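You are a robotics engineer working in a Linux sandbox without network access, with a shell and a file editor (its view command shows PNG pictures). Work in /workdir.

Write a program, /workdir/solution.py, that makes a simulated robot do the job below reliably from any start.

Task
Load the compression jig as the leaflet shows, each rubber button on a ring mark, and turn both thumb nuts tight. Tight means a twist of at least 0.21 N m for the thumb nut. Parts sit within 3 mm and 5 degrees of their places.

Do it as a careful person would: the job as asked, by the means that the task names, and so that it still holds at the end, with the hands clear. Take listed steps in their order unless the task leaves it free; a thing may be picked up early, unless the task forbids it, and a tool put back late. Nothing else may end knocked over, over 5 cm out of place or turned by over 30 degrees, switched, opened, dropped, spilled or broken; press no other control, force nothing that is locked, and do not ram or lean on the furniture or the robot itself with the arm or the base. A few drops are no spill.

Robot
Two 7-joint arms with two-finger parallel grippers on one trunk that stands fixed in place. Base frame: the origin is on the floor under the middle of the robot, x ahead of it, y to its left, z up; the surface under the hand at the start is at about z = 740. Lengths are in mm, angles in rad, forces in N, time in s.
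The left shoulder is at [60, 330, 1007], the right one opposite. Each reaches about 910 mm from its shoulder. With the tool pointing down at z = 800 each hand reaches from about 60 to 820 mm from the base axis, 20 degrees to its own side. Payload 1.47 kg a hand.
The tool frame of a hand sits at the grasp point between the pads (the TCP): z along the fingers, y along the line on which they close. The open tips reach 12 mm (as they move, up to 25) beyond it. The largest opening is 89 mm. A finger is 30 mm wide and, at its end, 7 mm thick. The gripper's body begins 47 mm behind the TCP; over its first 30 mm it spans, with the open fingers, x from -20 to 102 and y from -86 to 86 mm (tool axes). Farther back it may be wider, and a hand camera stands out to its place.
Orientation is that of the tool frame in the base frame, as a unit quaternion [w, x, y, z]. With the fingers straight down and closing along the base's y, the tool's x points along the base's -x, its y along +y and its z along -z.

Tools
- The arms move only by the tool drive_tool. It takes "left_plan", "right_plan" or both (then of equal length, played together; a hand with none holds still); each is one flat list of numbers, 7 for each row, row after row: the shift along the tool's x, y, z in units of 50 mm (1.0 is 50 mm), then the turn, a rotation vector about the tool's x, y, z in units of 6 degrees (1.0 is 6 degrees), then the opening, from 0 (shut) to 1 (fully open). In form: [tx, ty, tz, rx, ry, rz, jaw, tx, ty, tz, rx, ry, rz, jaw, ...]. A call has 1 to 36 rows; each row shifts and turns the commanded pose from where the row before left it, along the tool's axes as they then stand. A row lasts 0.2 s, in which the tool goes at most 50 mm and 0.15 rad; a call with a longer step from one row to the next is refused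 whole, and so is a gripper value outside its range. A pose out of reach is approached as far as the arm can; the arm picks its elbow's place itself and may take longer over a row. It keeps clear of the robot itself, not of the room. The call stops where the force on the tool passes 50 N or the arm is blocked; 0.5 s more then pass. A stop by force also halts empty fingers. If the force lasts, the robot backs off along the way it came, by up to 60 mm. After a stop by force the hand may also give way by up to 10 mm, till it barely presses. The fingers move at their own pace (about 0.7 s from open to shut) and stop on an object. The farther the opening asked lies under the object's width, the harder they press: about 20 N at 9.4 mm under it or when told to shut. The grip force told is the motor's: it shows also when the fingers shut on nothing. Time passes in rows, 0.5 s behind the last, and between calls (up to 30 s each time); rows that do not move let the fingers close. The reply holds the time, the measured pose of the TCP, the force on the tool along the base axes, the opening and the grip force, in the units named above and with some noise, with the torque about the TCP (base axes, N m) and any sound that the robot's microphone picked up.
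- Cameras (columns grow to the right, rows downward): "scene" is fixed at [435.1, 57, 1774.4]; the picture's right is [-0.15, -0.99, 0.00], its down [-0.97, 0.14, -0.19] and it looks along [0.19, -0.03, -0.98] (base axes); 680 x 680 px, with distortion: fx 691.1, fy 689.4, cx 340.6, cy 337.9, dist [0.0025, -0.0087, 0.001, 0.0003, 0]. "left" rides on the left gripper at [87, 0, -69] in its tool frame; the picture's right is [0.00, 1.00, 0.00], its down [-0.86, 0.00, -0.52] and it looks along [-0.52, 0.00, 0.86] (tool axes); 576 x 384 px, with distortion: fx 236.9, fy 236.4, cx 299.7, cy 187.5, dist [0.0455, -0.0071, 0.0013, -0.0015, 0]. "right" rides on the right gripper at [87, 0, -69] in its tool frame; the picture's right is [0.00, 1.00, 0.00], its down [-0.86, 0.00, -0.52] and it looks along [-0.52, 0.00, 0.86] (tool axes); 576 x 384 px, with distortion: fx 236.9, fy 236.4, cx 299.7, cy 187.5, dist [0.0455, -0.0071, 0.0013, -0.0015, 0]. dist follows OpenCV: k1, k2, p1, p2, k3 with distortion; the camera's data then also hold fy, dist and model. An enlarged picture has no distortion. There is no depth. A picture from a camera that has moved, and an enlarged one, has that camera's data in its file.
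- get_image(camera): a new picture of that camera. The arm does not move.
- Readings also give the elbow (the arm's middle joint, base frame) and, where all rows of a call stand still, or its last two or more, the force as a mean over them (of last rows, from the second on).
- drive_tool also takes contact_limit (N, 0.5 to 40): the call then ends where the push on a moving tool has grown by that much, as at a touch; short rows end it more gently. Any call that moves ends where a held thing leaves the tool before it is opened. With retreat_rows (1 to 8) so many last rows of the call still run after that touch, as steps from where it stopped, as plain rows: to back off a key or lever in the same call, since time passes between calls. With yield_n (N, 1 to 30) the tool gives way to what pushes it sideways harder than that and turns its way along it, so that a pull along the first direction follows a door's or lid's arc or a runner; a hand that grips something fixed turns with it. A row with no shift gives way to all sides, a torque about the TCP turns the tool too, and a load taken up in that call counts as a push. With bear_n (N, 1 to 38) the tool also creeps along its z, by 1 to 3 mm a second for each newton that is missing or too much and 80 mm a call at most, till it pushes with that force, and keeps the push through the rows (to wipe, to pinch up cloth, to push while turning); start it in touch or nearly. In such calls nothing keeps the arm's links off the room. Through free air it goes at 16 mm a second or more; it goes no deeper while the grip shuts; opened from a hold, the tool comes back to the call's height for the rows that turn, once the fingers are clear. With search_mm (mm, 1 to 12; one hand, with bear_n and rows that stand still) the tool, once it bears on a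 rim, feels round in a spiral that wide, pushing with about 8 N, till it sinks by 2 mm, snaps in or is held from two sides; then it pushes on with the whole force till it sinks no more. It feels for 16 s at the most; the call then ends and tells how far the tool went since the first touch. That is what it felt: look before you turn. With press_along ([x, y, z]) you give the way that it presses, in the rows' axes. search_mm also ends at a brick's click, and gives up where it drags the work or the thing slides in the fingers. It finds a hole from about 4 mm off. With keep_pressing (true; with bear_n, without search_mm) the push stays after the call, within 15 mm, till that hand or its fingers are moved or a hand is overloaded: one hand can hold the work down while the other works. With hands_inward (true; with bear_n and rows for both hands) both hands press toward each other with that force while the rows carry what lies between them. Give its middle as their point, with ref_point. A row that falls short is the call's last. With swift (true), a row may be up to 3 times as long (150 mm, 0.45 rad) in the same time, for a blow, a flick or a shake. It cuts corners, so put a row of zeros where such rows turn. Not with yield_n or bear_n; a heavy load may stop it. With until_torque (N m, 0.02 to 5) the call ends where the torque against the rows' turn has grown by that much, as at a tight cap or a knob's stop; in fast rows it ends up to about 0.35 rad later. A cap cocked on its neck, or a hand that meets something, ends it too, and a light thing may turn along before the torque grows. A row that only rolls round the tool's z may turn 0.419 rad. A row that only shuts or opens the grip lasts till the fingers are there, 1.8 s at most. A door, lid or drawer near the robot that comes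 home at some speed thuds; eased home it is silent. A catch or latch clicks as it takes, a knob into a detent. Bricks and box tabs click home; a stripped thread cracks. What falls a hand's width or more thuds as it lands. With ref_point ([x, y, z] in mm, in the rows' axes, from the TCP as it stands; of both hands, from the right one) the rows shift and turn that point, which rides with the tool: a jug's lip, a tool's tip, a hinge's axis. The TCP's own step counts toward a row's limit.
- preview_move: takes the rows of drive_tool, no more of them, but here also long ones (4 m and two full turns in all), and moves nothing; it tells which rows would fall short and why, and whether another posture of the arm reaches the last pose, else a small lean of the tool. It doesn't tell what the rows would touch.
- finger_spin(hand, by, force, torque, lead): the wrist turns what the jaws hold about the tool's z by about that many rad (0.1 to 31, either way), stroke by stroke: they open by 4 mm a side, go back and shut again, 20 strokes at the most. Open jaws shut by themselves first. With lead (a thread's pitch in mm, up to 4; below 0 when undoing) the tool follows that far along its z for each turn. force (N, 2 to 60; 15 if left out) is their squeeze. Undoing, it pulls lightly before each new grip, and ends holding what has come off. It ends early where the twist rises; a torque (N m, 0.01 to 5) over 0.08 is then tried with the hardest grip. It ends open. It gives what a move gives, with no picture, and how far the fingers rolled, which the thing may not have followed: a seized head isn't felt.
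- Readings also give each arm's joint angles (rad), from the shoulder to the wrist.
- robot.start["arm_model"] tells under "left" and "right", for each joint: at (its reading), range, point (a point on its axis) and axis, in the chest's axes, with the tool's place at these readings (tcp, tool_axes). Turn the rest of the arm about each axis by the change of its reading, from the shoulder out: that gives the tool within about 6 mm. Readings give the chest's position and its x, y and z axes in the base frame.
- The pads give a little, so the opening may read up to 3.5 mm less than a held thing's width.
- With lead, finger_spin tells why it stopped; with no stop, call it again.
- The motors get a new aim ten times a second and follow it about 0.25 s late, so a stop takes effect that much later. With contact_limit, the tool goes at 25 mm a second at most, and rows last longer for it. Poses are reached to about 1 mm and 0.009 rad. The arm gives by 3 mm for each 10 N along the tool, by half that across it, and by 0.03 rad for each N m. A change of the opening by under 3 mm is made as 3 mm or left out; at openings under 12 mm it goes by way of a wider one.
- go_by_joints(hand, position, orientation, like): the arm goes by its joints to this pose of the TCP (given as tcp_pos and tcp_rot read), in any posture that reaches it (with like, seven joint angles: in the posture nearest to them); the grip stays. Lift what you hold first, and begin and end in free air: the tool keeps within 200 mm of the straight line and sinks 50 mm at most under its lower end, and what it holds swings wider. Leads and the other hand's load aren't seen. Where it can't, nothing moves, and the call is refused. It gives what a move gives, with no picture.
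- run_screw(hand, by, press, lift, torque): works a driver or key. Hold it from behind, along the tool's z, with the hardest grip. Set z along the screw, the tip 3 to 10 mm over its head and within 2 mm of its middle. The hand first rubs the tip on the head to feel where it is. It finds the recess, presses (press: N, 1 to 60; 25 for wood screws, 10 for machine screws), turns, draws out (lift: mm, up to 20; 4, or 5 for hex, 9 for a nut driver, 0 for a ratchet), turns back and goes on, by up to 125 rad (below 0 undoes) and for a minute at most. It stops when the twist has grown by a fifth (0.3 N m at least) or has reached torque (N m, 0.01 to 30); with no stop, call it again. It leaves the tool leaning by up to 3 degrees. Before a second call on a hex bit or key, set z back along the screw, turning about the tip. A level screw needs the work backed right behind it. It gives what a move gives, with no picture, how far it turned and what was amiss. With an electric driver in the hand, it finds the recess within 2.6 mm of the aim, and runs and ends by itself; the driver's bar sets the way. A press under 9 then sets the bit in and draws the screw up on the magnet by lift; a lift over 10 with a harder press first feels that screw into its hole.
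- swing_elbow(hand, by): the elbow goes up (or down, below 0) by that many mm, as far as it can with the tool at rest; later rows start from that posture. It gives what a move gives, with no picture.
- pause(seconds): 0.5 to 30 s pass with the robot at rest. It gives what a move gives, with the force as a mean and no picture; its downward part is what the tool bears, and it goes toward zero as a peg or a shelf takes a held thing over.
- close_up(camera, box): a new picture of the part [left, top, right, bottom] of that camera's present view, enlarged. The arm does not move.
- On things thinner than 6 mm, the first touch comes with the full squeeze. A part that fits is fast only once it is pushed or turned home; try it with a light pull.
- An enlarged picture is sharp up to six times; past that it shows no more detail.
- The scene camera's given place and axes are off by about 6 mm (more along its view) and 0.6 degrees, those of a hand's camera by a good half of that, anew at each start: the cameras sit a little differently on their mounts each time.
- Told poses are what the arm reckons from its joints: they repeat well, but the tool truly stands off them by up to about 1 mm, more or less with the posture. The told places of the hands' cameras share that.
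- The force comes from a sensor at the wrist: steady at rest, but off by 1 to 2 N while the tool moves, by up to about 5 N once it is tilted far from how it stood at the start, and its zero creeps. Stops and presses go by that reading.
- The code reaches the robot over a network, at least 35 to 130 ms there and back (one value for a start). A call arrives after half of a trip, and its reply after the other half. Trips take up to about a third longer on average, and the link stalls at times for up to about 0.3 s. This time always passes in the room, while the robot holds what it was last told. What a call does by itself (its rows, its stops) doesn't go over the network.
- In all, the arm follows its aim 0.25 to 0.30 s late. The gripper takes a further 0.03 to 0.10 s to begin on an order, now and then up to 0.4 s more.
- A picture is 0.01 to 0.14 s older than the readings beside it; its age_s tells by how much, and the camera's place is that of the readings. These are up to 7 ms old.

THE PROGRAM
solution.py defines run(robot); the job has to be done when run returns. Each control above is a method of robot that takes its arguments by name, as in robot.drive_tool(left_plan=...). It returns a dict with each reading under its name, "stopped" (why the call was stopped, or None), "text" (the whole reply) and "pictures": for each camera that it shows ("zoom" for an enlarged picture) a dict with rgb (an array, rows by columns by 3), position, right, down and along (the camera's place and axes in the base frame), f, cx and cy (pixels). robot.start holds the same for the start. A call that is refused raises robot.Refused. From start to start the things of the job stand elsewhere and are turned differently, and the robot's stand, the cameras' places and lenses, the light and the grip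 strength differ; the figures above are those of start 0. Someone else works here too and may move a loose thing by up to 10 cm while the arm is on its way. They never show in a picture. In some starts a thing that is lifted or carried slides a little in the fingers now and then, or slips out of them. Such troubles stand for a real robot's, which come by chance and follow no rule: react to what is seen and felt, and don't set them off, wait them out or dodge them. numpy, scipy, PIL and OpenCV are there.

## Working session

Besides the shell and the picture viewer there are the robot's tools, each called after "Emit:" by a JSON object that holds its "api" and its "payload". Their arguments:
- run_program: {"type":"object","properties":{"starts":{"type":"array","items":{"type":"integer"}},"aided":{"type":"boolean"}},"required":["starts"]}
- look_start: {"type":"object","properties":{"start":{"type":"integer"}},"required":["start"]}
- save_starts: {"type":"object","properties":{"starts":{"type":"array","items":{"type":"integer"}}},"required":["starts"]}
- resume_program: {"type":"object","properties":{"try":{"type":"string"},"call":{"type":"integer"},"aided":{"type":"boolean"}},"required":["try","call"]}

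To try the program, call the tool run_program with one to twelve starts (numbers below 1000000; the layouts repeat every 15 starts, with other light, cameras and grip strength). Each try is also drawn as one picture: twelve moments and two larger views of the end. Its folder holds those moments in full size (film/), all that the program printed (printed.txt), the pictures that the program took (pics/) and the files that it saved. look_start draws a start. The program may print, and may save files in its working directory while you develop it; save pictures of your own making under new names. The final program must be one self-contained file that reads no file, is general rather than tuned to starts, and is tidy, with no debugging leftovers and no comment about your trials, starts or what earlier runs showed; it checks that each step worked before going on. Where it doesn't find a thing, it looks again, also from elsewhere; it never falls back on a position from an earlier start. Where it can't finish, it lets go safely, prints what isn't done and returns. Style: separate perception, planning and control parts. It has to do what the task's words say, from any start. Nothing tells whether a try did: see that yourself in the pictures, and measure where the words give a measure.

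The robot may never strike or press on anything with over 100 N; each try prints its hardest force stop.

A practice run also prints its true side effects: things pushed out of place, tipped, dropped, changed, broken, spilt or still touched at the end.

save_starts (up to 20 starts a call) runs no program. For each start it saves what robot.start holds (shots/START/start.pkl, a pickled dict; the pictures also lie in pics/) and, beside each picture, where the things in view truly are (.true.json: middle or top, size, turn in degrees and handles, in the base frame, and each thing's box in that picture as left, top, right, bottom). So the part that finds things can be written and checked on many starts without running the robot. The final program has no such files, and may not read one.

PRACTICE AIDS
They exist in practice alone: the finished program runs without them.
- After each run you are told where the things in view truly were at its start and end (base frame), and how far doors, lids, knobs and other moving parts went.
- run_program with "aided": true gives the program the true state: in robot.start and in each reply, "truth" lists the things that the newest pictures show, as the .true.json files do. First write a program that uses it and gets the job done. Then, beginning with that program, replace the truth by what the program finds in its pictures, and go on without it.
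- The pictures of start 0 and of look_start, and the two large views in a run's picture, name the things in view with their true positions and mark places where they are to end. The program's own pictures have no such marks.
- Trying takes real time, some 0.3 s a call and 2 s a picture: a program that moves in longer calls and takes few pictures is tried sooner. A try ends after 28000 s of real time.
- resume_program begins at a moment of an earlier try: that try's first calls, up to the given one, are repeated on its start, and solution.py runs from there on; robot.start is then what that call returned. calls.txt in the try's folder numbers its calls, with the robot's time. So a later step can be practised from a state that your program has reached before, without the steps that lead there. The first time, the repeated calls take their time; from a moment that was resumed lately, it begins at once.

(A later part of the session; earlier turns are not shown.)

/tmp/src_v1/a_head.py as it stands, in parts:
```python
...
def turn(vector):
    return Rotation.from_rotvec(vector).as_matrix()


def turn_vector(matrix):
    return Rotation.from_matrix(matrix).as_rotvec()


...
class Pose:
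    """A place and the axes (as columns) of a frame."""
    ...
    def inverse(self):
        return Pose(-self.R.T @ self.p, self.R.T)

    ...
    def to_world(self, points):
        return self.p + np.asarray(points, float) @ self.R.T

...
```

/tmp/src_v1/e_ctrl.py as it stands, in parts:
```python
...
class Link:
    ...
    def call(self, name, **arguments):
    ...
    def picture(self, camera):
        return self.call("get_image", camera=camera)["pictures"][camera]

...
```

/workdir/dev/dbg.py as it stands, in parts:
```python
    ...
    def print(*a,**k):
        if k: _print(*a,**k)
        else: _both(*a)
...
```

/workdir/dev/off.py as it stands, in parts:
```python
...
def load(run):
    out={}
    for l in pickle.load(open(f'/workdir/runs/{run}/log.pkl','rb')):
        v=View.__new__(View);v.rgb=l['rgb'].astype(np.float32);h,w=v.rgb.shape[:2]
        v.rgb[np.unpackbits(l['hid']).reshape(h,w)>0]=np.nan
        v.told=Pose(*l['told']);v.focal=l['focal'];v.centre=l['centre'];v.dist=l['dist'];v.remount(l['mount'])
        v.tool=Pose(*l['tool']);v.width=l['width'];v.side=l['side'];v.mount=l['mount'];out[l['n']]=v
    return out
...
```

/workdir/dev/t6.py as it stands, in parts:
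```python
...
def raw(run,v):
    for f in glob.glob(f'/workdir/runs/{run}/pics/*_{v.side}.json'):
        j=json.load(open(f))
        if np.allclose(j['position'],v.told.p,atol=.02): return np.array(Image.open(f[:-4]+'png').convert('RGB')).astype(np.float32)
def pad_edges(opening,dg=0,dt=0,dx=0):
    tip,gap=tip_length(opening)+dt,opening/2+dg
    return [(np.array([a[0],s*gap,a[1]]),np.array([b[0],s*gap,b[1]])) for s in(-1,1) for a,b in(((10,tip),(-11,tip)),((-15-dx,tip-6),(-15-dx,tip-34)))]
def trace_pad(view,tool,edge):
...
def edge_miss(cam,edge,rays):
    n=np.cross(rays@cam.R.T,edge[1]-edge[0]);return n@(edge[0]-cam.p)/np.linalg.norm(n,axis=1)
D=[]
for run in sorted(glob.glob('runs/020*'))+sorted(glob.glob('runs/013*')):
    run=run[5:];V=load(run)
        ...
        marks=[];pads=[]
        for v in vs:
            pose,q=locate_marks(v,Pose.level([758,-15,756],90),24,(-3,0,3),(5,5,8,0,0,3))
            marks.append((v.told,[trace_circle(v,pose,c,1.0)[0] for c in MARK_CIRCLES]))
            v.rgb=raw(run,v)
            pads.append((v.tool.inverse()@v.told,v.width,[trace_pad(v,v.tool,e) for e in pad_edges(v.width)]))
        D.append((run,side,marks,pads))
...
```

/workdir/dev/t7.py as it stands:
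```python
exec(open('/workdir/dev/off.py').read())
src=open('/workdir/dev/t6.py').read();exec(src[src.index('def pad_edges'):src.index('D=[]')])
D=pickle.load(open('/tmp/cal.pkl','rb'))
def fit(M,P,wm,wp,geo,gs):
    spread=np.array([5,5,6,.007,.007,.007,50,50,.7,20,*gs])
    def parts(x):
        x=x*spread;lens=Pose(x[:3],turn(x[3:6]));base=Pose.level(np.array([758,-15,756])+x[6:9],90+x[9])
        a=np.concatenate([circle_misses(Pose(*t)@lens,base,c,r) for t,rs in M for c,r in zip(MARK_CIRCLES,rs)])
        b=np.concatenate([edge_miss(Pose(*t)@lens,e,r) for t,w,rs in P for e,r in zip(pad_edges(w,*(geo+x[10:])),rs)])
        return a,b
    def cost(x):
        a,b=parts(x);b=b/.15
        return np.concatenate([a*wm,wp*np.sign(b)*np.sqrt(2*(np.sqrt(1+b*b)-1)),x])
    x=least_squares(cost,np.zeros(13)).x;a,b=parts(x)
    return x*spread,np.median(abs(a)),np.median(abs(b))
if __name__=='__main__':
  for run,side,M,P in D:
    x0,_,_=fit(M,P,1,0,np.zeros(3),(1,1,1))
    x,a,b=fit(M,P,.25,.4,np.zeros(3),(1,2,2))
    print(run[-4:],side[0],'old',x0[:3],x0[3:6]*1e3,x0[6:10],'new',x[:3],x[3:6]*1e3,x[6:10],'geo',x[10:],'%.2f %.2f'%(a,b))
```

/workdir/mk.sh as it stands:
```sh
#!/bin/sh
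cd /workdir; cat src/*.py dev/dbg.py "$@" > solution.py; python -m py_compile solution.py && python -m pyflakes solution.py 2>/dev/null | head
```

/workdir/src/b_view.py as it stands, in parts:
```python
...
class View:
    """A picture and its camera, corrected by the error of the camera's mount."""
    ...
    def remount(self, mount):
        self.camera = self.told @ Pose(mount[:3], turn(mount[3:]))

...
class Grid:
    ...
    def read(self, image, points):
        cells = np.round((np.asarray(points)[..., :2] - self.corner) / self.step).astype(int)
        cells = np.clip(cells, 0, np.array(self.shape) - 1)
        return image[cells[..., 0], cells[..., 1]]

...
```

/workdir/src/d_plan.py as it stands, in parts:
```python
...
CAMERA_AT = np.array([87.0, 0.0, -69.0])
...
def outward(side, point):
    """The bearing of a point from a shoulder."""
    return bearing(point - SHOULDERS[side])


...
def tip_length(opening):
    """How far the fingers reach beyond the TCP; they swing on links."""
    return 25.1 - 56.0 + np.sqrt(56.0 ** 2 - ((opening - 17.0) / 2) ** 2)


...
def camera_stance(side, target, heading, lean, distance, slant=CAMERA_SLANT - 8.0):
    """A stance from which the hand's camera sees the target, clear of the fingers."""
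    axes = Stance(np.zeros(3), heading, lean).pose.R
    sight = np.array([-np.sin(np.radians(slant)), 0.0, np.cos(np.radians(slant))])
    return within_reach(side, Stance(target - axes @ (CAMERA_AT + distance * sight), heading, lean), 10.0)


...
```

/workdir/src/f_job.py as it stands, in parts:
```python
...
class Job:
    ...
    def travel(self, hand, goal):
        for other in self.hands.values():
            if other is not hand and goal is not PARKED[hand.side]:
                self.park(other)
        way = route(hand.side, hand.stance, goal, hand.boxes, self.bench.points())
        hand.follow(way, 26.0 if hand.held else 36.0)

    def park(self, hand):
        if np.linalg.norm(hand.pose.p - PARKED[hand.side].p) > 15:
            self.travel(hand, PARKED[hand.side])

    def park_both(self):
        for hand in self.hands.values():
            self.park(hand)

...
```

```bash
cd /workdir; ls runs/*/log.pkl; sed -i "s#sorted(glob.glob('runs/020\*'))+sorted(glob.glob('runs/013\*'))#sorted(glob.glob('runs/020*'))+['runs/015_start3007']#" dev/t6.py; python dev/t6.py; python dev/t7.py
```

```text
runs/004_start4/log.pkl
runs/005_start4/log.pkl
runs/007_start4/log.pkl
runs/008_start4/log.pkl
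runs/009_start0/log.pkl
runs/009_start3/log.pkl
runs/009_start6/log.pkl
runs/009_start7/log.pkl
runs/011_start4/log.pkl
runs/014_start3007/log.pkl
runs/015_start3007/log.pkl
runs/016_start3007/log.pkl
runs/017_start3007/log.pkl
runs/018_start3007/log.pkl
runs/019_start3007/log.pkl
runs/020_start4005/log.pkl
runs/020_start4006/log.pkl
runs/020_start4009/log.pkl
runs/020_start4011/log.pkl
runs/020_start4015/log.pkl
runs/020_start4018/log.pkl
14
4005 l old [1.91 0.52 3.51] [1.28 2.96 8.09] [-0.8  -0.11 -1.32 -0.36] new [3.55 0.84 3.5 ] [ 1.68 -2.94  6.66] [-1.1  -0.1  -0.41 -0.37] geo [-0.74 -2.35 -1.54] 0.19 0.19
4005 r old [-1.33 -0.45  2.62] [-0.32 -3.59  7.59] [-1.41  0.68 -0.51  0.15] new [ 0.45 -0.47  3.03] [ -1.02 -10.02   0.49] [-1.61  0.67 -0.27  0.45] geo [-0.61 -1.77 -1.26] 0.15 0.72
4006 l old [-3.03  0.02 -4.83] [-3.87 -2.07 10.28] [-0.63 -0.15 -0.88 -0.35] new [-2.09  1.53 -4.35] [ 2.48 -5.36  6.61] [-0.77 -0.03 -0.27 -0.15] geo [-0.61 -1.68 -0.08] 0.14 0.35
4006 r old [-0.83  2.38 -2.14] [ 1.35 -0.08 -5.73] [-1.17 -0.51 -0.36  0.01] new [ 0.8   1.77 -1.37] [-1.34 -7.21 -5.62] [-1.32 -0.68 -0.23 -0.08] geo [-0.61 -1.63 -1.27] 0.10 0.58
4009 l old [ 1.03 -1.41  1.52] [ 1.85 -0.19 -0.11] [-0.37 -1.   -0.19 -0.13] new [ 1.45 -1.59  2.25] [ 1.05 -1.59 -0.13] [-0.56 -0.96 -0.18 -0.16] geo [-0.78 -1.87 -2.16] 0.09 0.27
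4009 r old [ 0.32 -0.15 -2.81] [ 0.91  0.04 -7.5 ] [ 0.64 -0.28 -0.55  0.41] new [-2.42 -0.05 -2.49] [ 1.26 10.35 -2.56] [ 0.52 -0.27 -0.21  0.28] geo [-0.41 -1.81 -0.95] 0.21 0.31
4011 l old [-2.92  1.79 -3.18] [-1.27  0.85  4.6 ] [ 1.41  0.4   0.79 -0.05] new [-2.52  2.28 -2.18] [ 2.13 -0.73  7.33] [ 1.32  0.21  0.02 -0.19] geo [-0.31 -0.57 -0.67] 0.10 0.12
4011 r old [-2.43  1.48  3.28] [-0.85  0.27 -5.73] [-0.48  0.85 -0.12 -0.15] new [-1.21  1.34  4.  ] [-1.04 -5.48 -2.82] [-0.58  0.64 -0.14 -0.4 ] geo [-0.46 -1.96 -1.47] 0.10 0.31
4015 l old [-0.49 -1.51 -3.35] [-2.31  2.56 -7.33] [-0.7  -0.45 -0.46 -0.09] new [-0.92 -0.97 -2.91] [-0.02  4.37 -7.17] [-0.81 -0.36 -0.21 -0.05] geo [-0.54 -1.66 -0.22] 0.08 0.23
4015 r old [ 0.92 -0.47 -1.14] [ 1.48 -2.74 13.29] [-0.43 -0.46 -0.21  0.03] new [-0.66 -0.62 -0.49] [ 0.94  4.03 11.61] [-0.62 -0.39 -0.22  0.23] geo [-0.7  -1.69 -1.1 ] 0.11 0.72
4018 l old [ 0.12 -4.23 -0.04] [0.38 3.41 9.52] [-0.87 -0.   -0.54 -0.62] new [ 1.53 -4.51  0.46] [-1.18 -2.59  5.73] [-0.93  0.2  -0.19 -0.5 ] geo [-0.48 -1.87 -0.97] 0.12 0.18
4018 r old [-0.06  1.89  2.14] [ 1.61 -2.39  1.11] [ 0.62  0.98  0.24 -0.02] new [1.73 1.78 2.88] [ 1.38 -9.31 -7.04] [ 0.44  1.1  -0.15  0.33] geo [-0.58 -1.17 -1.52] 0.13 0.75
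3007 l old [-0.55 -1.11 -3.83] [ 1.29 -3.67  5.56] [ 0.24 -0.78  0.17 -0.31] new [-0.04 -1.19 -2.93] [ 1.5  -4.86  2.31] [ 0.13 -0.67 -0.06 -0.15] geo [-0.49 -1.49 -1.83] 0.13 0.39
3007 r old [-1.81 -0.49  4.35] [-3.04  0.98 -3.54] [0.99 1.57 0.92 0.15] new [-2.34 -0.28  5.14] [-0.67  2.56  0.04] [ 1.08  1.55  0.17 -0.04] geo [-0.09 -0.94 -1.31] 0.11 1.03
```

```bash
cd /workdir; python - <<'EOF'
exec(open('/workdir/dev/off.py').read())
for run in ['020_start4018','020_start4006']:
  V=load(run)
  for side in('left','right'):
    L=[(n,v.tool.inverse()@v.told) for n,v in V.items() if v.side==side]
    P=np.array([l.p for n,l in L]);R=np.array([turn_vector(L[0][1].R.T@l.R) for n,l in L])*1e3
    print(run,side,P[:3],np.median(P,0),P.std(0),R[:3],R.std(0))
src=open('/workdir/dev/t7.py').read().split("if __name__")[0];exec(src)
for run,side,M,P in D[10:12]:
    x,a,b=fit(M,P,.25,.4,np.zeros(3),(1,2,2));lens=Pose(x[:3],turn(x[3:6]))
    for t,w,rs in P[:2]:
        for e,r in zip(pad_edges(w,*x[10:]),rs): print(side,w,edge_miss(Pose(*t)@lens,e,r))
EOF
```

```text
020_start4018 left [[ 87.18  -0.1  -68.85]
 [ 86.83  -0.37 -69.3 ]
 [ 86.49  -0.52 -69.71]] [ 87.08  -0.23 -69.34] [0.25 0.24 0.19] [[0.   0.   0.  ]
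 [1.24 2.47 0.71]
 [1.47 3.66 0.67]] [0.71 1.04 0.86]
020_start4018 right [[ 86.09  -1.31 -68.29]
 [ 87.54  -0.83 -68.1 ]
 [ 87.55   0.89 -68.78]] [ 87.37  -1.01 -68.43] [0.42 0.69 0.25] [[ 0.    0.    0.  ]
 [ 2.42  1.33  0.16]
 [ 2.97 -0.58 -0.86]] [0.89 0.83 0.89]
020_start4006 left [[ 86.8   -0.72 -68.92]
 [ 86.12  -0.07 -69.56]
 [ 86.26   0.22 -69.21]] [ 86.45  -0.28 -69.43] [0.19 0.31 0.21] [[ 0.    0.    0.  ]
 [ 2.58 -2.01  0.55]
 [ 0.96 -1.1   0.29]] [1.01 1.16 0.78]
020_start4006 right [[ 85.41   1.   -68.64]
 [ 85.8   -1.57 -69.2 ]
 [ 87.49  -1.   -68.86]] [ 85.56  -0.78 -68.72] [0.55 0.49 0.27] [[ 0.    0.    0.  ]
 [-2.3   5.42 -0.13]
 [-2.8   1.96  0.22]] [1.07 1.19 0.72]
left 88.8 [-2.32 -0.88 -0.86  0.2   0.12  0.16  0.2   0.16  0.1   0.1   0.09  0.07  0.1   0.08]
left 88.8 [-0.86 -0.58 -0.52 -0.58 -0.58 -0.53 -0.19  1.27  1.16  1.03  0.82  0.7   0.52  0.34]
left 88.8 [-0.95  1.1   1.08 -0.11 -0.16 -0.22 -0.18 -0.18 -0.19 -0.15 -0.22 -0.22 -0.22 -0.24]
left 88.8 [0.32 0.05 0.07 0.15 0.04 0.09 0.15 0.1  0.12 0.13 0.14 0.11 0.15 0.15]
left 88.8 [-2.48 -0.86 -0.98  0.04  0.04  0.08  0.11  0.05  0.02 -0.01  0.06  0.03 -0.   -0.04]
left 88.8 [-0.78  1.65  3.59  4.1  -0.44 -0.42 -0.19 -0.48 -0.44 -0.42 -0.43 -0.42 -0.44 -0.45]
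left 88.8 [-0.16  1.25  1.27  0.12  0.06  0.08  0.01 -0.01  0.02  0.04  0.07  0.04 -0.02 -0.05]
left 88.8 [ 0.39 -0.04 -0.06  0.04 -0.03 -0.03  0.04 -0.03 -0.03 -0.03  0.   -0.05 -0.06  0.02]
right 88.8 [-0.73 -0.76 -0.69 -0.72 -0.78 -0.76 -0.84 -0.77 -0.73 -0.69 -0.78 -0.77  3.68  2.17]
right 88.8 [-0.22 -0.19 -0.18 -0.26 -0.15 -0.07 -0.08 -0.12  0.1  -0.05 -0.09 -0.03  2.47 -0.24]
right 88.8 [-0.4  -0.39 -0.4  -0.44 -0.37 -0.36 -0.34 -0.35 -0.35 -0.29 -5.79 -0.42 -0.3  -0.22]
right 88.8 [-0.23 -0.25 -0.26 -0.23 -0.22 -0.21 -1.81 -3.17 -2.95 -2.78 -2.62 -2.41 -2.29 -2.04]
right 88.8 [-0.04  0.02  0.   -0.02 -0.04 -0.06 -0.   -0.01  0.04  0.02 -0.04 -0.01  0.03 -0.03]
right 88.8 [-0.3  -0.25 -0.27 -0.26 -0.24 -0.25 -0.27 -0.22 -0.17 -0.14 -0.22 -0.13 -0.16 -0.15]
right 88.8 [-0.02 -0.03 -0.02 -0.04  0.05  0.02  0.01  0.04  0.06  0.08  0.08  0.05  0.07  0.11]
right 88.8 [ 0.92  0.89  0.99  0.99  0.73 -6.13  0.29  1.01  1.    1.02  1.06  1.09  1.12  0.83]
```

```bash
cd /workdir; head -c 1500 runs/020_start4006/calls.txt; cat runs/020_start4006/pics/000_right.json; python - <<'EOF'
exec(open('/workdir/dev/off.py').read())
import re
st=pickle.load(open('shots/1000/start.pkl','rb'))
print(st['left_tcp_pos'],st['left_tcp_rot'],st['right_tcp_pos'],st['right_tcp_rot'])
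for k in ['1000','1001','1002','1003']:
    st=pickle.load(open(f'shots/{k}/start.pkl','rb'))
    for s in('left','right'):
        w,x,y,z=st[s+'_tcp_rot'];T=Pose(np.array(st[s+'_tcp_pos']),Rotation.from_quat([x,y,z,w]).as_matrix());l=T.inverse()@View(st['pictures'][s]).told
        print(k,s,l.p,turn_vector(l.R)*1e3)
run='020_start4006';V=load(run)
log=open(f'runs/{run}/log.txt').read().split('\n')
for side in ['right']:
    L=[(n,v,v.tool.inverse()@v.told) for n,v in V.items() if v.side==side]
    med=np.median([l.p for n,v,l in L],0)
    for n,v,l in L[:26]:
        prev=[x for x in log if re.match(r'  #\d+ drive %s '%side[0],x) and int(x.split()[0][1:])<n][-2:]
        ps=[np.array(x.split('[')[1].split(']')[0].split(),float) for x in prev]
        print(n,'f%.0f'%v.focal[0],'tool',l.p-med,'world',v.tool.R@(l.p-med),'move',ps[-1]-ps[0])
EOF
```

```text
1 4.5 s drive_tool
2 8.8 s drive_tool
3 8.9 s close_up
4 9.0 s close_up
5 15.4 s drive_tool
6 15.5 s get_image
7 18.9 s drive_tool
8 19.0 s get_image
9 22.2 s drive_tool
10 22.3 s get_image
11 26.7 s drive_tool
12 31.2 s drive_tool
13 31.3 s get_image
14 34.7 s drive_tool
15 34.8 s get_image
16 38.0 s drive_tool
17 38.1 s get_image
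18 42.6 s drive_tool
19 42.7 s close_up
20 42.9 s close_up
21 49.7 s drive_tool
22 49.8 s get_image
23 51.6 s drive_tool
24 53.5 s drive_tool
25 54.6 s drive_tool
26 56.1 s drive_tool
27 58.2 s drive_tool
28 58.3 s close_up
29 60.6 s drive_tool
30 62.7 s drive_tool
31 67.0 s drive_tool
32 68.0 s drive_tool
33 70.1 s drive_tool
34 75.4 s drive_tool
35 80.1 s drive_tool
36 80.2 s get_image
37 82.0 s drive_tool
38 83.9 s drive_tool
39 85.2 s drive_tool
40 86.7 s drive_tool
41 88.8 s drive_tool
42 88.9 s close_up
43 91.2 s drive_tool
44 93.3 s drive_tool
45 97.6 s drive_tool
46 98.7 s drive_tool
47 100.8 s drive_tool
48 105.6 s drive_tool
49 105.8 s close_up
50 105.9 s close_up
51 112.1 s drive_tool
52 112.3 s get_image
53 114.1 s drive_tool
54 116.0 s drive_tool
55 117.0 s drive_tool
56 118.5 s drive_tool
57 120.4 s drive_tool
58 122.5 s drive_tool
59 123.5 s drive_tool
60 125.0 s drive_tool
61 129.1 s drive_tool
62 129.3 s close_up
63 129.4 s close_up
64 135.5 s drive_tool
65 138.3 s drive_tool
66 142.6 s drive_tool
67 145.5 s drive_tool
68 146.8 s drive_tool
69 148.5 s drive_tool
70 150.5 s drive_tool
71 152.2 s drive_tool
72 153.7 s drive_tool
73 1{"position": [343.6, -167.1, 1132.0], "right": [0.0026, 1.0, -0.0012], "down": [0.8545, -0.0015, 0.5194], "along": [0.5194, -0.0023, -0.8545], "f": 236.9, "cx": 299.7, "cy": 187.5, "fy": 236.4, "dist": [0.0455, -0.0071, 0.0013, -0.0015, 0], "model": "radial", "age_s": 0.039}[446.8, 120.1, 1051.2] [0.0, 0.0, 1.0, 0.0] [419.7, -194.9, 1080.5] [0.0, 0.0, 1.0, -0.001]
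1000 left [ 86.1  -0.2 -69.4] [-425.62 -425.37 1529.17]
1000 right [ 85.8    0.76 -68.8 ] [-427.34 -424.76 1529.5 ]
1001 left [ 86.66  -0.57 -69.27] [-424.24 -426.35 1527.83]
1001 right [ 85.66  -0.53 -68.67] [-424.95 -425.94 1527.42]
1002 left [ 86.    -0.37 -69.4 ] [-426.99 -426.74 1528.32]
1002 right [ 85.5   0.9 -68.4] [-426.27 -426.77 1529.55]
1003 left [ 87.14   0.13 -69.33] [-426.46 -426.28 1527.35]
1003 right [ 87.36  -1.07 -68.77] [-424.26 -425.62 1527.65]
13 f237 tool [-0.14  1.78  0.08] world [-1.15 -1.37 -0.09] move [380.7 415.5 -48.1]
15 f237 tool [ 0.24 -0.79 -0.48] world [-0.54  0.57  0.54] move [  7.2 -40.1 -10.2]
17 f237 tool [ 1.93 -0.23 -0.14] world [-0.85  1.73  0.3 ] move [-10.9   2.6  11.6]
36 f237 tool [-0.06  0.1  -0.73] world [-0.3  -0.29  0.62] move [ 330.8  492.8 -100.7]
42 f805 tool [-0.17 -0.16 -0.55] world [-0.43 -0.07  0.4 ] move [ 65.1 -21.8  77.3]
52 f237 tool [-0.16  0.14  0.08] world [-0.1  -0.18 -0.09] move [ 343.9  310.9 -102.8]
92 f237 tool [-0.58  0.01 -0.41] world [-0.67 -0.01  0.24] move [ 471.6   89.9 -102.5]
98 f464 tool [ 1.05 -0.55 -0.23] world [-0.18  1.08  0.51] move [-92.1 307.2  77.2]
104 f237 tool [-0.32  0.07 -0.51] world [-0.48 -0.15  0.34] move [ -17.7 -241.3  -35.8]
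110 f622 tool [ 0.71 -0.64 -0.31] world [-0.53  0.62  0.58] move [ 11.2 236.7  76.5]
133 f237 tool [-0.16 -0.07  0.11] world [-0.17 -0.02 -0.12] move [ 317.6  434.1 -105. ]
139 f800 tool [ 0.03  0.13 -0.  ] world [ 0.07 -0.11  0.01] move [ 54.6 -85.6  76.8]
161 f237 tool [-0.67  1.07  0.  ] world [-0.99 -0.78 -0.1 ] move [ 436.3  257.  -105.2]
167 f338 tool [ 0.79 -0.54  0.29] world [-0.22  0.96 -0.16] move [-56.2 111.5  77.3]
173 f237 tool [-0.33  0.59 -0.39] world [-0.43 -0.59  0.28] move [  -8.8 -262.2  -35.8]
179 f458 tool [ 0.56 -0.34 -0.11] world [-0.14  0.59  0.26] move [ -4.4 271.6  79.8]
185 f237 tool [-0.06  0.51 -0.2 ] world [-0.05 -0.52  0.16] move [-133.  -237.9  -36.2]
191 f614 tool [ 1.22 -0.41 -0.16] world [-0.22  1.11  0.64] move [121.7 235.7  78.1]
214 f237 tool [-0.35 -0.08 -0.22] world [-0.37  0.02  0.2 ] move [ 372.9  250.1 -102.7]
220 f806 tool [-0.14  0.19  0.18] world [-0.06 -0.22 -0.19] move [-2.9 99.4 77.5]
242 f237 tool [-0.34  0.24  0.19] world [-0.26 -0.29 -0.24] move [ 454.5  205.5 -101.8]
248 f322 tool [ 1.03 -0.72  0.27] world [-0.3   1.25 -0.13] move [-73.1 163.7  76.6]
254 f237 tool [-0.23  0.    0.06] world [-0.18 -0.11 -0.12] move [-158.1  -17.9  -35.9]
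260 f443 tool [ 0.53 -0.47  0.01] world [-0.25  0.65  0.14] move [144.7  26.2  77.8]
266 f237 tool [ 0.03  0.11 -0.54] world [-0.17 -0.15  0.5 ] move [-196.9 -226.4  -36.6]
272 f602 tool [ 0.74 -0.22  0.15] world [-0.07  0.76  0.17] move [187.3 222.8  78.6]
```

```bash
cd /workdir; cat > dev/e10.py <<'EOF'
def _run0(robot):
    job=Job(robot);job.park_both()
    for side in('right','left'):
        h=job.hands[side];print(side,'start lens',h.lens.p)
        tgt=np.array([758,-15,756.]);inward=1 if side=='right' else -1
        for swing,lean in((-60,10),(20,25),(85,5),(20,25),(-60,10)):
            job.travel(h,camera_stance(side,tgt,outward(side,tgt)+inward*swing,lean,260))
            a=h.pose;va=View(job.link.picture(side)).told
            job.link.call('pause',seconds=1.0);b=h.pose;vb=View(job.link.picture(side)).told
            print(swing,'tcp moved',b.p-a.p,'cam moved',vb.p-va.p,'lens',(a.inverse()@va).p,(b.inverse()@vb).p,turn_vector((b.inverse()@vb).R)*1e3,'world',vb.p-b.to_world(CAMERA_AT))
        job.park(h)
EOF
./mk.sh dev/e10.py
```

```text
(no output)
```

Emit:
{"api": "run_program", "payload": {"starts": [4006], "aided": true}}

```text
start 4006: the program ran to its end; ended at 70 s after 44 calls; force stops 0; side effects: none; picture: runs/021_start4006/film.png
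truly, at the start (base frame, mm): jig base middle [758.0, -15.0, 785.0], turned -90.0 degrees; rubber button middle [619.0, -185.0, 746.0], turned -105.0 degrees; rubber button middle [707.0, -241.0, 746.0], turned -100.0 degrees; rubber button middle [804.0, -339.0, 746.0], turned -90.0 degrees; spacer ring middle [516.0, 39.0, 745.0], turned -90.0 degrees; spacer ring middle [668.0, 65.0, 745.0], turned -75.0 degrees; steel plate middle [593.0, 207.0, 758.0], turned -84.0 degrees; rubber button middle [594.0, -238.0, 746.0], turned -97.0 degrees; rubber button middle [714.0, -300.0, 746.0], turned -79.0 degrees; rubber button middle [768.0, -172.0, 746.0], turned -101.0 degrees; spacer ring middle [675.0, -116.0, 745.0], turned -116.0 degrees; spacer ring middle [647.0, 7.0, 745.0], turned -105.0 degrees; steel plate middle [673.0, 215.0, 758.0], turned -84.0 degrees; rubber button middle [530.0, -226.0, 746.0], turned -88.0 degrees; rubber button middle [566.0, -55.0, 746.0], turned -91.0 degrees; rubber button middle [784.0, -223.0, 746.0], turned -79.0 degrees
truly, at the end (base frame, mm): jig base middle [758.0, -15.0, 785.0], turned -90.0 degrees; rubber button middle [619.0, -185.0, 746.0], turned -105.0 degrees; rubber button middle [707.0, -241.0, 746.0], turned -100.0 degrees; rubber button middle [804.0, -339.0, 746.0], turned -90.0 degrees; spacer ring middle [516.0, 39.0, 745.0], turned -90.0 degrees; spacer ring middle [668.0, 65.0, 745.0], turned -75.0 degrees; steel plate middle [593.0, 207.0, 758.0], turned -84.0 degrees; rubber button middle [594.0, -238.0, 746.0], turned -97.0 degrees; rubber button middle [714.0, -300.0, 746.0], turned -79.0 degrees; rubber button middle [768.0, -172.0, 746.0], turned -101.0 degrees; spacer ring middle [675.0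, -116.0, 745.0], turned -116.0 degrees; spacer ring middle [647.0, 7.0, 745.0], turned -105.0 degrees; steel plate middle [673.0, 215.0, 758.0], turned -84.0 degrees; rubber button middle [530.0, -226.0, 746.0], turned -88.0 degrees; rubber button middle [566.0, -55.0, 746.0], turned -91.0 degrees; rubber button middle [784.0, -223.0, 746.0], turned -79.0 degrees
#2 right start lens [ 88.16   0.42 -68.68]
#6 -60 tcp moved [ 0.  -0.1 -0.5] cam moved [0.  0.1 0. ] lens [ 85.32   0.71 -68.32] [ 85.29   0.55 -68.83] [-425.44 -425.94 1527.82] world [-1.66  0.52 -0.47]
#10 20 tcp moved [0.  0.1 0. ] cam moved [0. 0. 0.] lens [ 86.11  -1.21 -68.74] [ 86.05  -1.14 -68.77] [-427.4  -425.56 1529.62] world [-1.34  0.28 -0.61]
#14 85 tcp moved [ 0.  -0.1 -0.1] cam moved [ 0.  -0.1 -0.1] lens [ 87.27  -1.18 -68.42] [ 87.38  -1.5  -68.27] [-429.1  -426.4  1528.49] world [-1.56 -0.07 -0.69]
#18 20 tcp moved [ 0.1  0.  -0.1] cam moved [ 0.1 -0.1 -0.1] lens [ 85.87  -1.11 -68.71] [ 85.81  -1.04 -68.74] [-427.37 -425.91 1528.42] world [-1.42  0.06 -0.74]
#22 -60 tcp moved [0. 0. 0.] cam moved [ 0.   0.  -0.1] lens [ 85.08   0.17 -68.74] [ 85.06   0.17 -68.64] [-424.49 -424.97 1529.92] world [-1.59  0.93 -0.7 ]
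#23 left start lens [ 86.94   0.57 -69.33]
#27 -60 tcp moved [0.1 0.2 0.4] cam moved [0.  0.1 0.1] lens [ 87.32  -0.19 -69.42] [ 87.13  -0.17 -69.15] [-426.96 -426.23 1530.31] world [-0.01  0.2   0.17]
#31 20 tcp moved [0.  0.  0.1] cam moved [0.1 0.  0.2] lens [ 86.05  -0.32 -69.59] [ 86.15  -0.39 -69.65] [-424.62 -423.95 1529.56] world [-0.44  1.02  0.23]
#35 85 tcp moved [ 0.  -0.1  0. ] cam moved [0. 0. 0.] lens [ 86.52   0.53 -69.42] [ 86.42   0.57 -69.43] [-424.78 -427.77 1528.77] world [-0.31  0.78  0.38]
#39 20 tcp moved [0.1 0.  0. ] cam moved [0.  0.  0.1] lens [ 86.16  -0.14 -69.47] [ 86.14  -0.07 -69.59] [-424.13 -424.64 1529.83] world [-0.66  0.79  0.18]
#43 -60 tcp moved [0.1 0.1 0.1] cam moved [0.1 0.  0. ] lens [ 87.24  -0.34 -69.38] [ 87.17  -0.41 -69.28] [-425.65 -425.13 1529.34] world [-0.13  0.41  0.31]
real 49 s, cpu 1 s
```

```bash
cd /workdir; cat runs/020_start4006/pics/035_zoom.json runs/020_start4006/pics/0{29,30,31,32,33,34,36}_zoom.json 2>/dev/null | head -c 700; echo; python - <<'EOF'
s=open('/workdir/dev/t6.py').read()
s=s.replace("""        for v in vs:
            pose,q=""","""        for v in vs:
            rgb=raw(run,v);v.told=Pose(v.tool.to_world(CAMERA_AT),v.told.R);v.remount(np.zeros(6))
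            pose,q=""").replace("v.rgb=raw(run,v)","v.rgb=rgb").replace("((10,tip),(-11,tip))","((5,tip),(-11,tip))")
s=s.replace("(v.tool.inverse()@v.told,v.width","(Pose(CAMERA_AT,turn(np.array([-426.2,-426.,1528.9])/1e3)),v.width")
open('/workdir/dev/t6.py','w').write(s)
EOF
python dev/t6.py; python dev/t7.py
```

```text
{"position": [765.3, -91.8, 974.8], "right": [-0.4998, -0.8661, -0.0007], "down": [-0.8649, 0.4992, 0.0517], "along": [-0.0445, 0.0266, -0.9987], "f": 831.3, "cx": 269.7, "cy": 66.0, "age_s": 0.037}
14
4005 l old [2.16 0.58 3.4 ] [0.35 2.25 2.95] [-0.85 -0.64 -1.35 -0.1 ] new [2.8  1.17 3.72] [2.18 0.2  1.34] [-1.13 -0.48 -0.44 -0.03] geo [-0.93 -2.48 -2.25] 0.17 0.05
4005 r old [-1.76 -0.32  2.59] [-0.02 -2.22  9.22] [-0.3   0.01  0.02  0.08] new [-0.85 -0.49  3.38] [-0.57 -5.44  6.45] [-0.41 -0.05 -0.15  0.19] geo [-0.51 -1.8  -1.37] 0.12 0.06
4006 l old [-2.88  0.66 -5.46] [-3.29 -2.79  6.25] [-0.26 -0.58 -0.36 -0.14] new [-2.68  1.91 -4.65] [ 2.48 -3.2   4.68] [-0.39 -0.5  -0.23 -0.01] geo [-0.58 -1.97 -0.53] 0.10 0.05
4006 r old [-1.11  2.91 -2.88] [2.49 0.51 6.86] [ 0.65 -1.13  0.55 -0.69] new [-1.14  2.55 -1.47] [ 1.67  0.58 -4.36] [ 0.26 -0.74 -0.26 -0.06] geo [-0.75 -2.13 -2.27] 0.25 0.08
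4009 l old [ 1.11 -0.91  1.34] [ 2.02 -0.81 -3.58] [ 0.06 -0.38 -0.05  0.05] new [ 1.68 -0.86  2.39] [ 2.5  -3.14 -0.81] [-0.21 -0.44 -0.25 -0.13] geo [-1.06 -2.41 -2.65] 0.13 0.07
4009 r old [-0.42  0.32 -3.33] [ 0.96  3.1  -3.13] [-0.41  0.39  0.26  0.21] new [-0.81  0.31 -2.46] [ 1.65  4.26 -0.53] [-0.44  0.32 -0.05  0.08] geo [-0.12 -1.24 -1.1 ] 0.09 0.04
4011 l old [-2.77  1.8  -2.79] [-1.8   2.04 -6.59] [1.23 0.63 0.35 0.58] new [-3.16  2.48 -1.97] [1.67 2.52 4.07] [ 0.97  0.21 -0.16  0.03] geo [-0.39 -0.58 -0.69] 0.16 0.04
4011 r old [-2.47  1.75  3.52] [-0.61  1.02 -4.23] [-0.37 -0.4   0.22 -0.22] new [-2.92  1.66  4.43] [-0.46  2.4  -7.59] [-0.58 -0.21 -0.17 -0.01] geo [-0.42 -2.22 -1.8 ] 0.14 0.05
4015 l old [-0.39 -1.15 -3.17] [-2.57  2.25 -7.15] [-0.36 -0.2  -0.64 -0.1 ] new [-0.5  -0.67 -2.88] [-0.89  2.77 -6.02] [-0.53 -0.16 -0.25 -0.15] geo [-0.47 -1.46 -0.29] 0.09 0.05
4015 r old [ 0.89 -0.44 -0.17] [ 0.96 -2.31 12.07] [-0.8   1.2  -0.4   0.11] new [ 1.26 -0.2   0.53] [ 1.96 -3.33 10.68] [-0.93  1.11 -0.23  0.16] geo [-0.66 -1.64 -1.4 ] 0.11 0.05
4018 l old [ 0.53 -3.63 -0.76] [0.96 1.32 3.86] [-1.1  -0.07 -0.09 -0.33] new [ 0.69 -4.01 -0.16] [-0.63  0.64  3.03] [-1.18  0.04 -0.14 -0.31] geo [-0.25 -1.88 -0.59] 0.07 0.05
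4018 r old [-0.58  2.35  2.28] [ 2.22 -0.87  7.71] [ 0.27 -0.47  0.66 -0.36] new [0.36 1.69 3.42] [-0.04 -4.13 -2.12] [ 0.04 -0.24 -0.14  0.15] geo [-0.61 -1.75 -1.87] 0.18 0.05
3007 l old [-0.78 -0.74 -3.76] [ 1.32 -2.15  0.02] [-0.18 -0.41  0.04  0.02] new [-0.23 -0.87 -2.86] [ 1.07 -3.69  2.27] [-0.45 -0.53 -0.19 -0.13] geo [-0.55 -1.75 -1.67] 0.14 0.06
3007 r old [-2.57 -0.15  4.49] [-2.42  2.71  3.81] [ 0.06  0.76  1.35 -0.23] new [-1.83 -0.57  5.66] [-2.64 -0.32  0.65] [ 0.06  0.85  0.12 -0.1 ] geo [-0.13 -1.6  -0.7 ] 0.16 0.03
```

```bash
cd /workdir; python - <<'EOF'
src=open('/workdir/dev/t7.py').read().split("if __name__")[0];exec(src)
geo=np.array([-.5,-1.75,-1.35])
for wm in (.25,):
  R=[]
  for run,side,M,P in D:
    x,a,b=fit(M,P,wm,.4,geo,(.01,.01,.01));R.append(x)
    print(run[-4:],side[0],x[:3],x[3:6]*1e3,x[6:10],'%.2f %.2f'%(a,b))
  R=np.array(R);R[:,3:6]*=1e3;print(R.mean(0),R.std(0))
EOF
python - <<'EOF'
exec(open('/workdir/dev/off.py').read())
print(tip_length(88.8))
EOF
```

```text
4005 l [2.85 1.11 3.68] [1.92 0.05 1.35] [-1.13 -0.49 -0.44 -0.03] 0.17 0.05
4005 r [-0.86 -0.51  3.42] [-0.64 -5.42  6.45] [-0.41 -0.05 -0.17  0.19] 0.12 0.06
4006 l [-2.69  0.42 -4.82] [-3.62 -3.18  4.67] [-0.32 -0.53 -0.38 -0.06] 0.10 0.05
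4006 r [-1.15  3.13 -1.47] [ 4.06  0.61 -4.4 ] [ 0.25 -0.75 -0.19 -0.08] 0.25 0.08
4009 l [ 1.7  -0.58  2.09] [ 3.48 -3.15 -0.85] [-0.19 -0.46 -0.14 -0.12] 0.11 0.07
4009 r [-0.81  1.05 -2.12] [ 4.85  4.32 -0.57] [-0.5   0.28 -0.03  0.06] 0.11 0.04
4011 l [-3.2   2.6  -2.99] [1.49 2.83 3.9 ] [1.11 0.14 0.05 0.05] 0.16 0.04
4011 r [-2.96  2.08  5.16] [ 1.84  2.75 -7.7 ] [-0.68 -0.24 -0.27 -0.02] 0.16 0.05
4015 l [-0.53 -1.86 -3.32] [-6.03  2.92 -6.32] [-0.44 -0.21 -0.31 -0.17] 0.07 0.05
4015 r [ 1.3  -0.35  0.06] [ 1.06 -3.53 10.75] [-0.88  1.14 -0.16  0.16] 0.08 0.05
4018 l [ 0.69 -4.62  0.35] [-2.9   0.54  2.78] [-1.21  0.1  -0.33 -0.31] 0.12 0.05
4018 r [0.35 2.2  3.31] [ 2.01 -4.1  -2.29] [ 0.03 -0.24 -0.06  0.14] 0.18 0.05
3007 l [-0.23 -0.53 -2.89] [ 2.47 -3.71  2.34] [-0.46 -0.53 -0.15 -0.13] 0.13 0.05
3007 r [-1.84 -0.68  6.16] [-2.79 -0.2   0.61] [ 0.02  0.81 -0.   -0.1 ] 0.19 0.03
[-0.53  0.25  0.47  0.52 -0.66  0.77 -0.34 -0.07 -0.18 -0.03 -0.   -0.   -0.  ] [1.73 1.96 3.38 3.11 3.04 4.83 0.57 0.52 0.14 0.13 0.   0.   0.  ]
12.078948335202433
```

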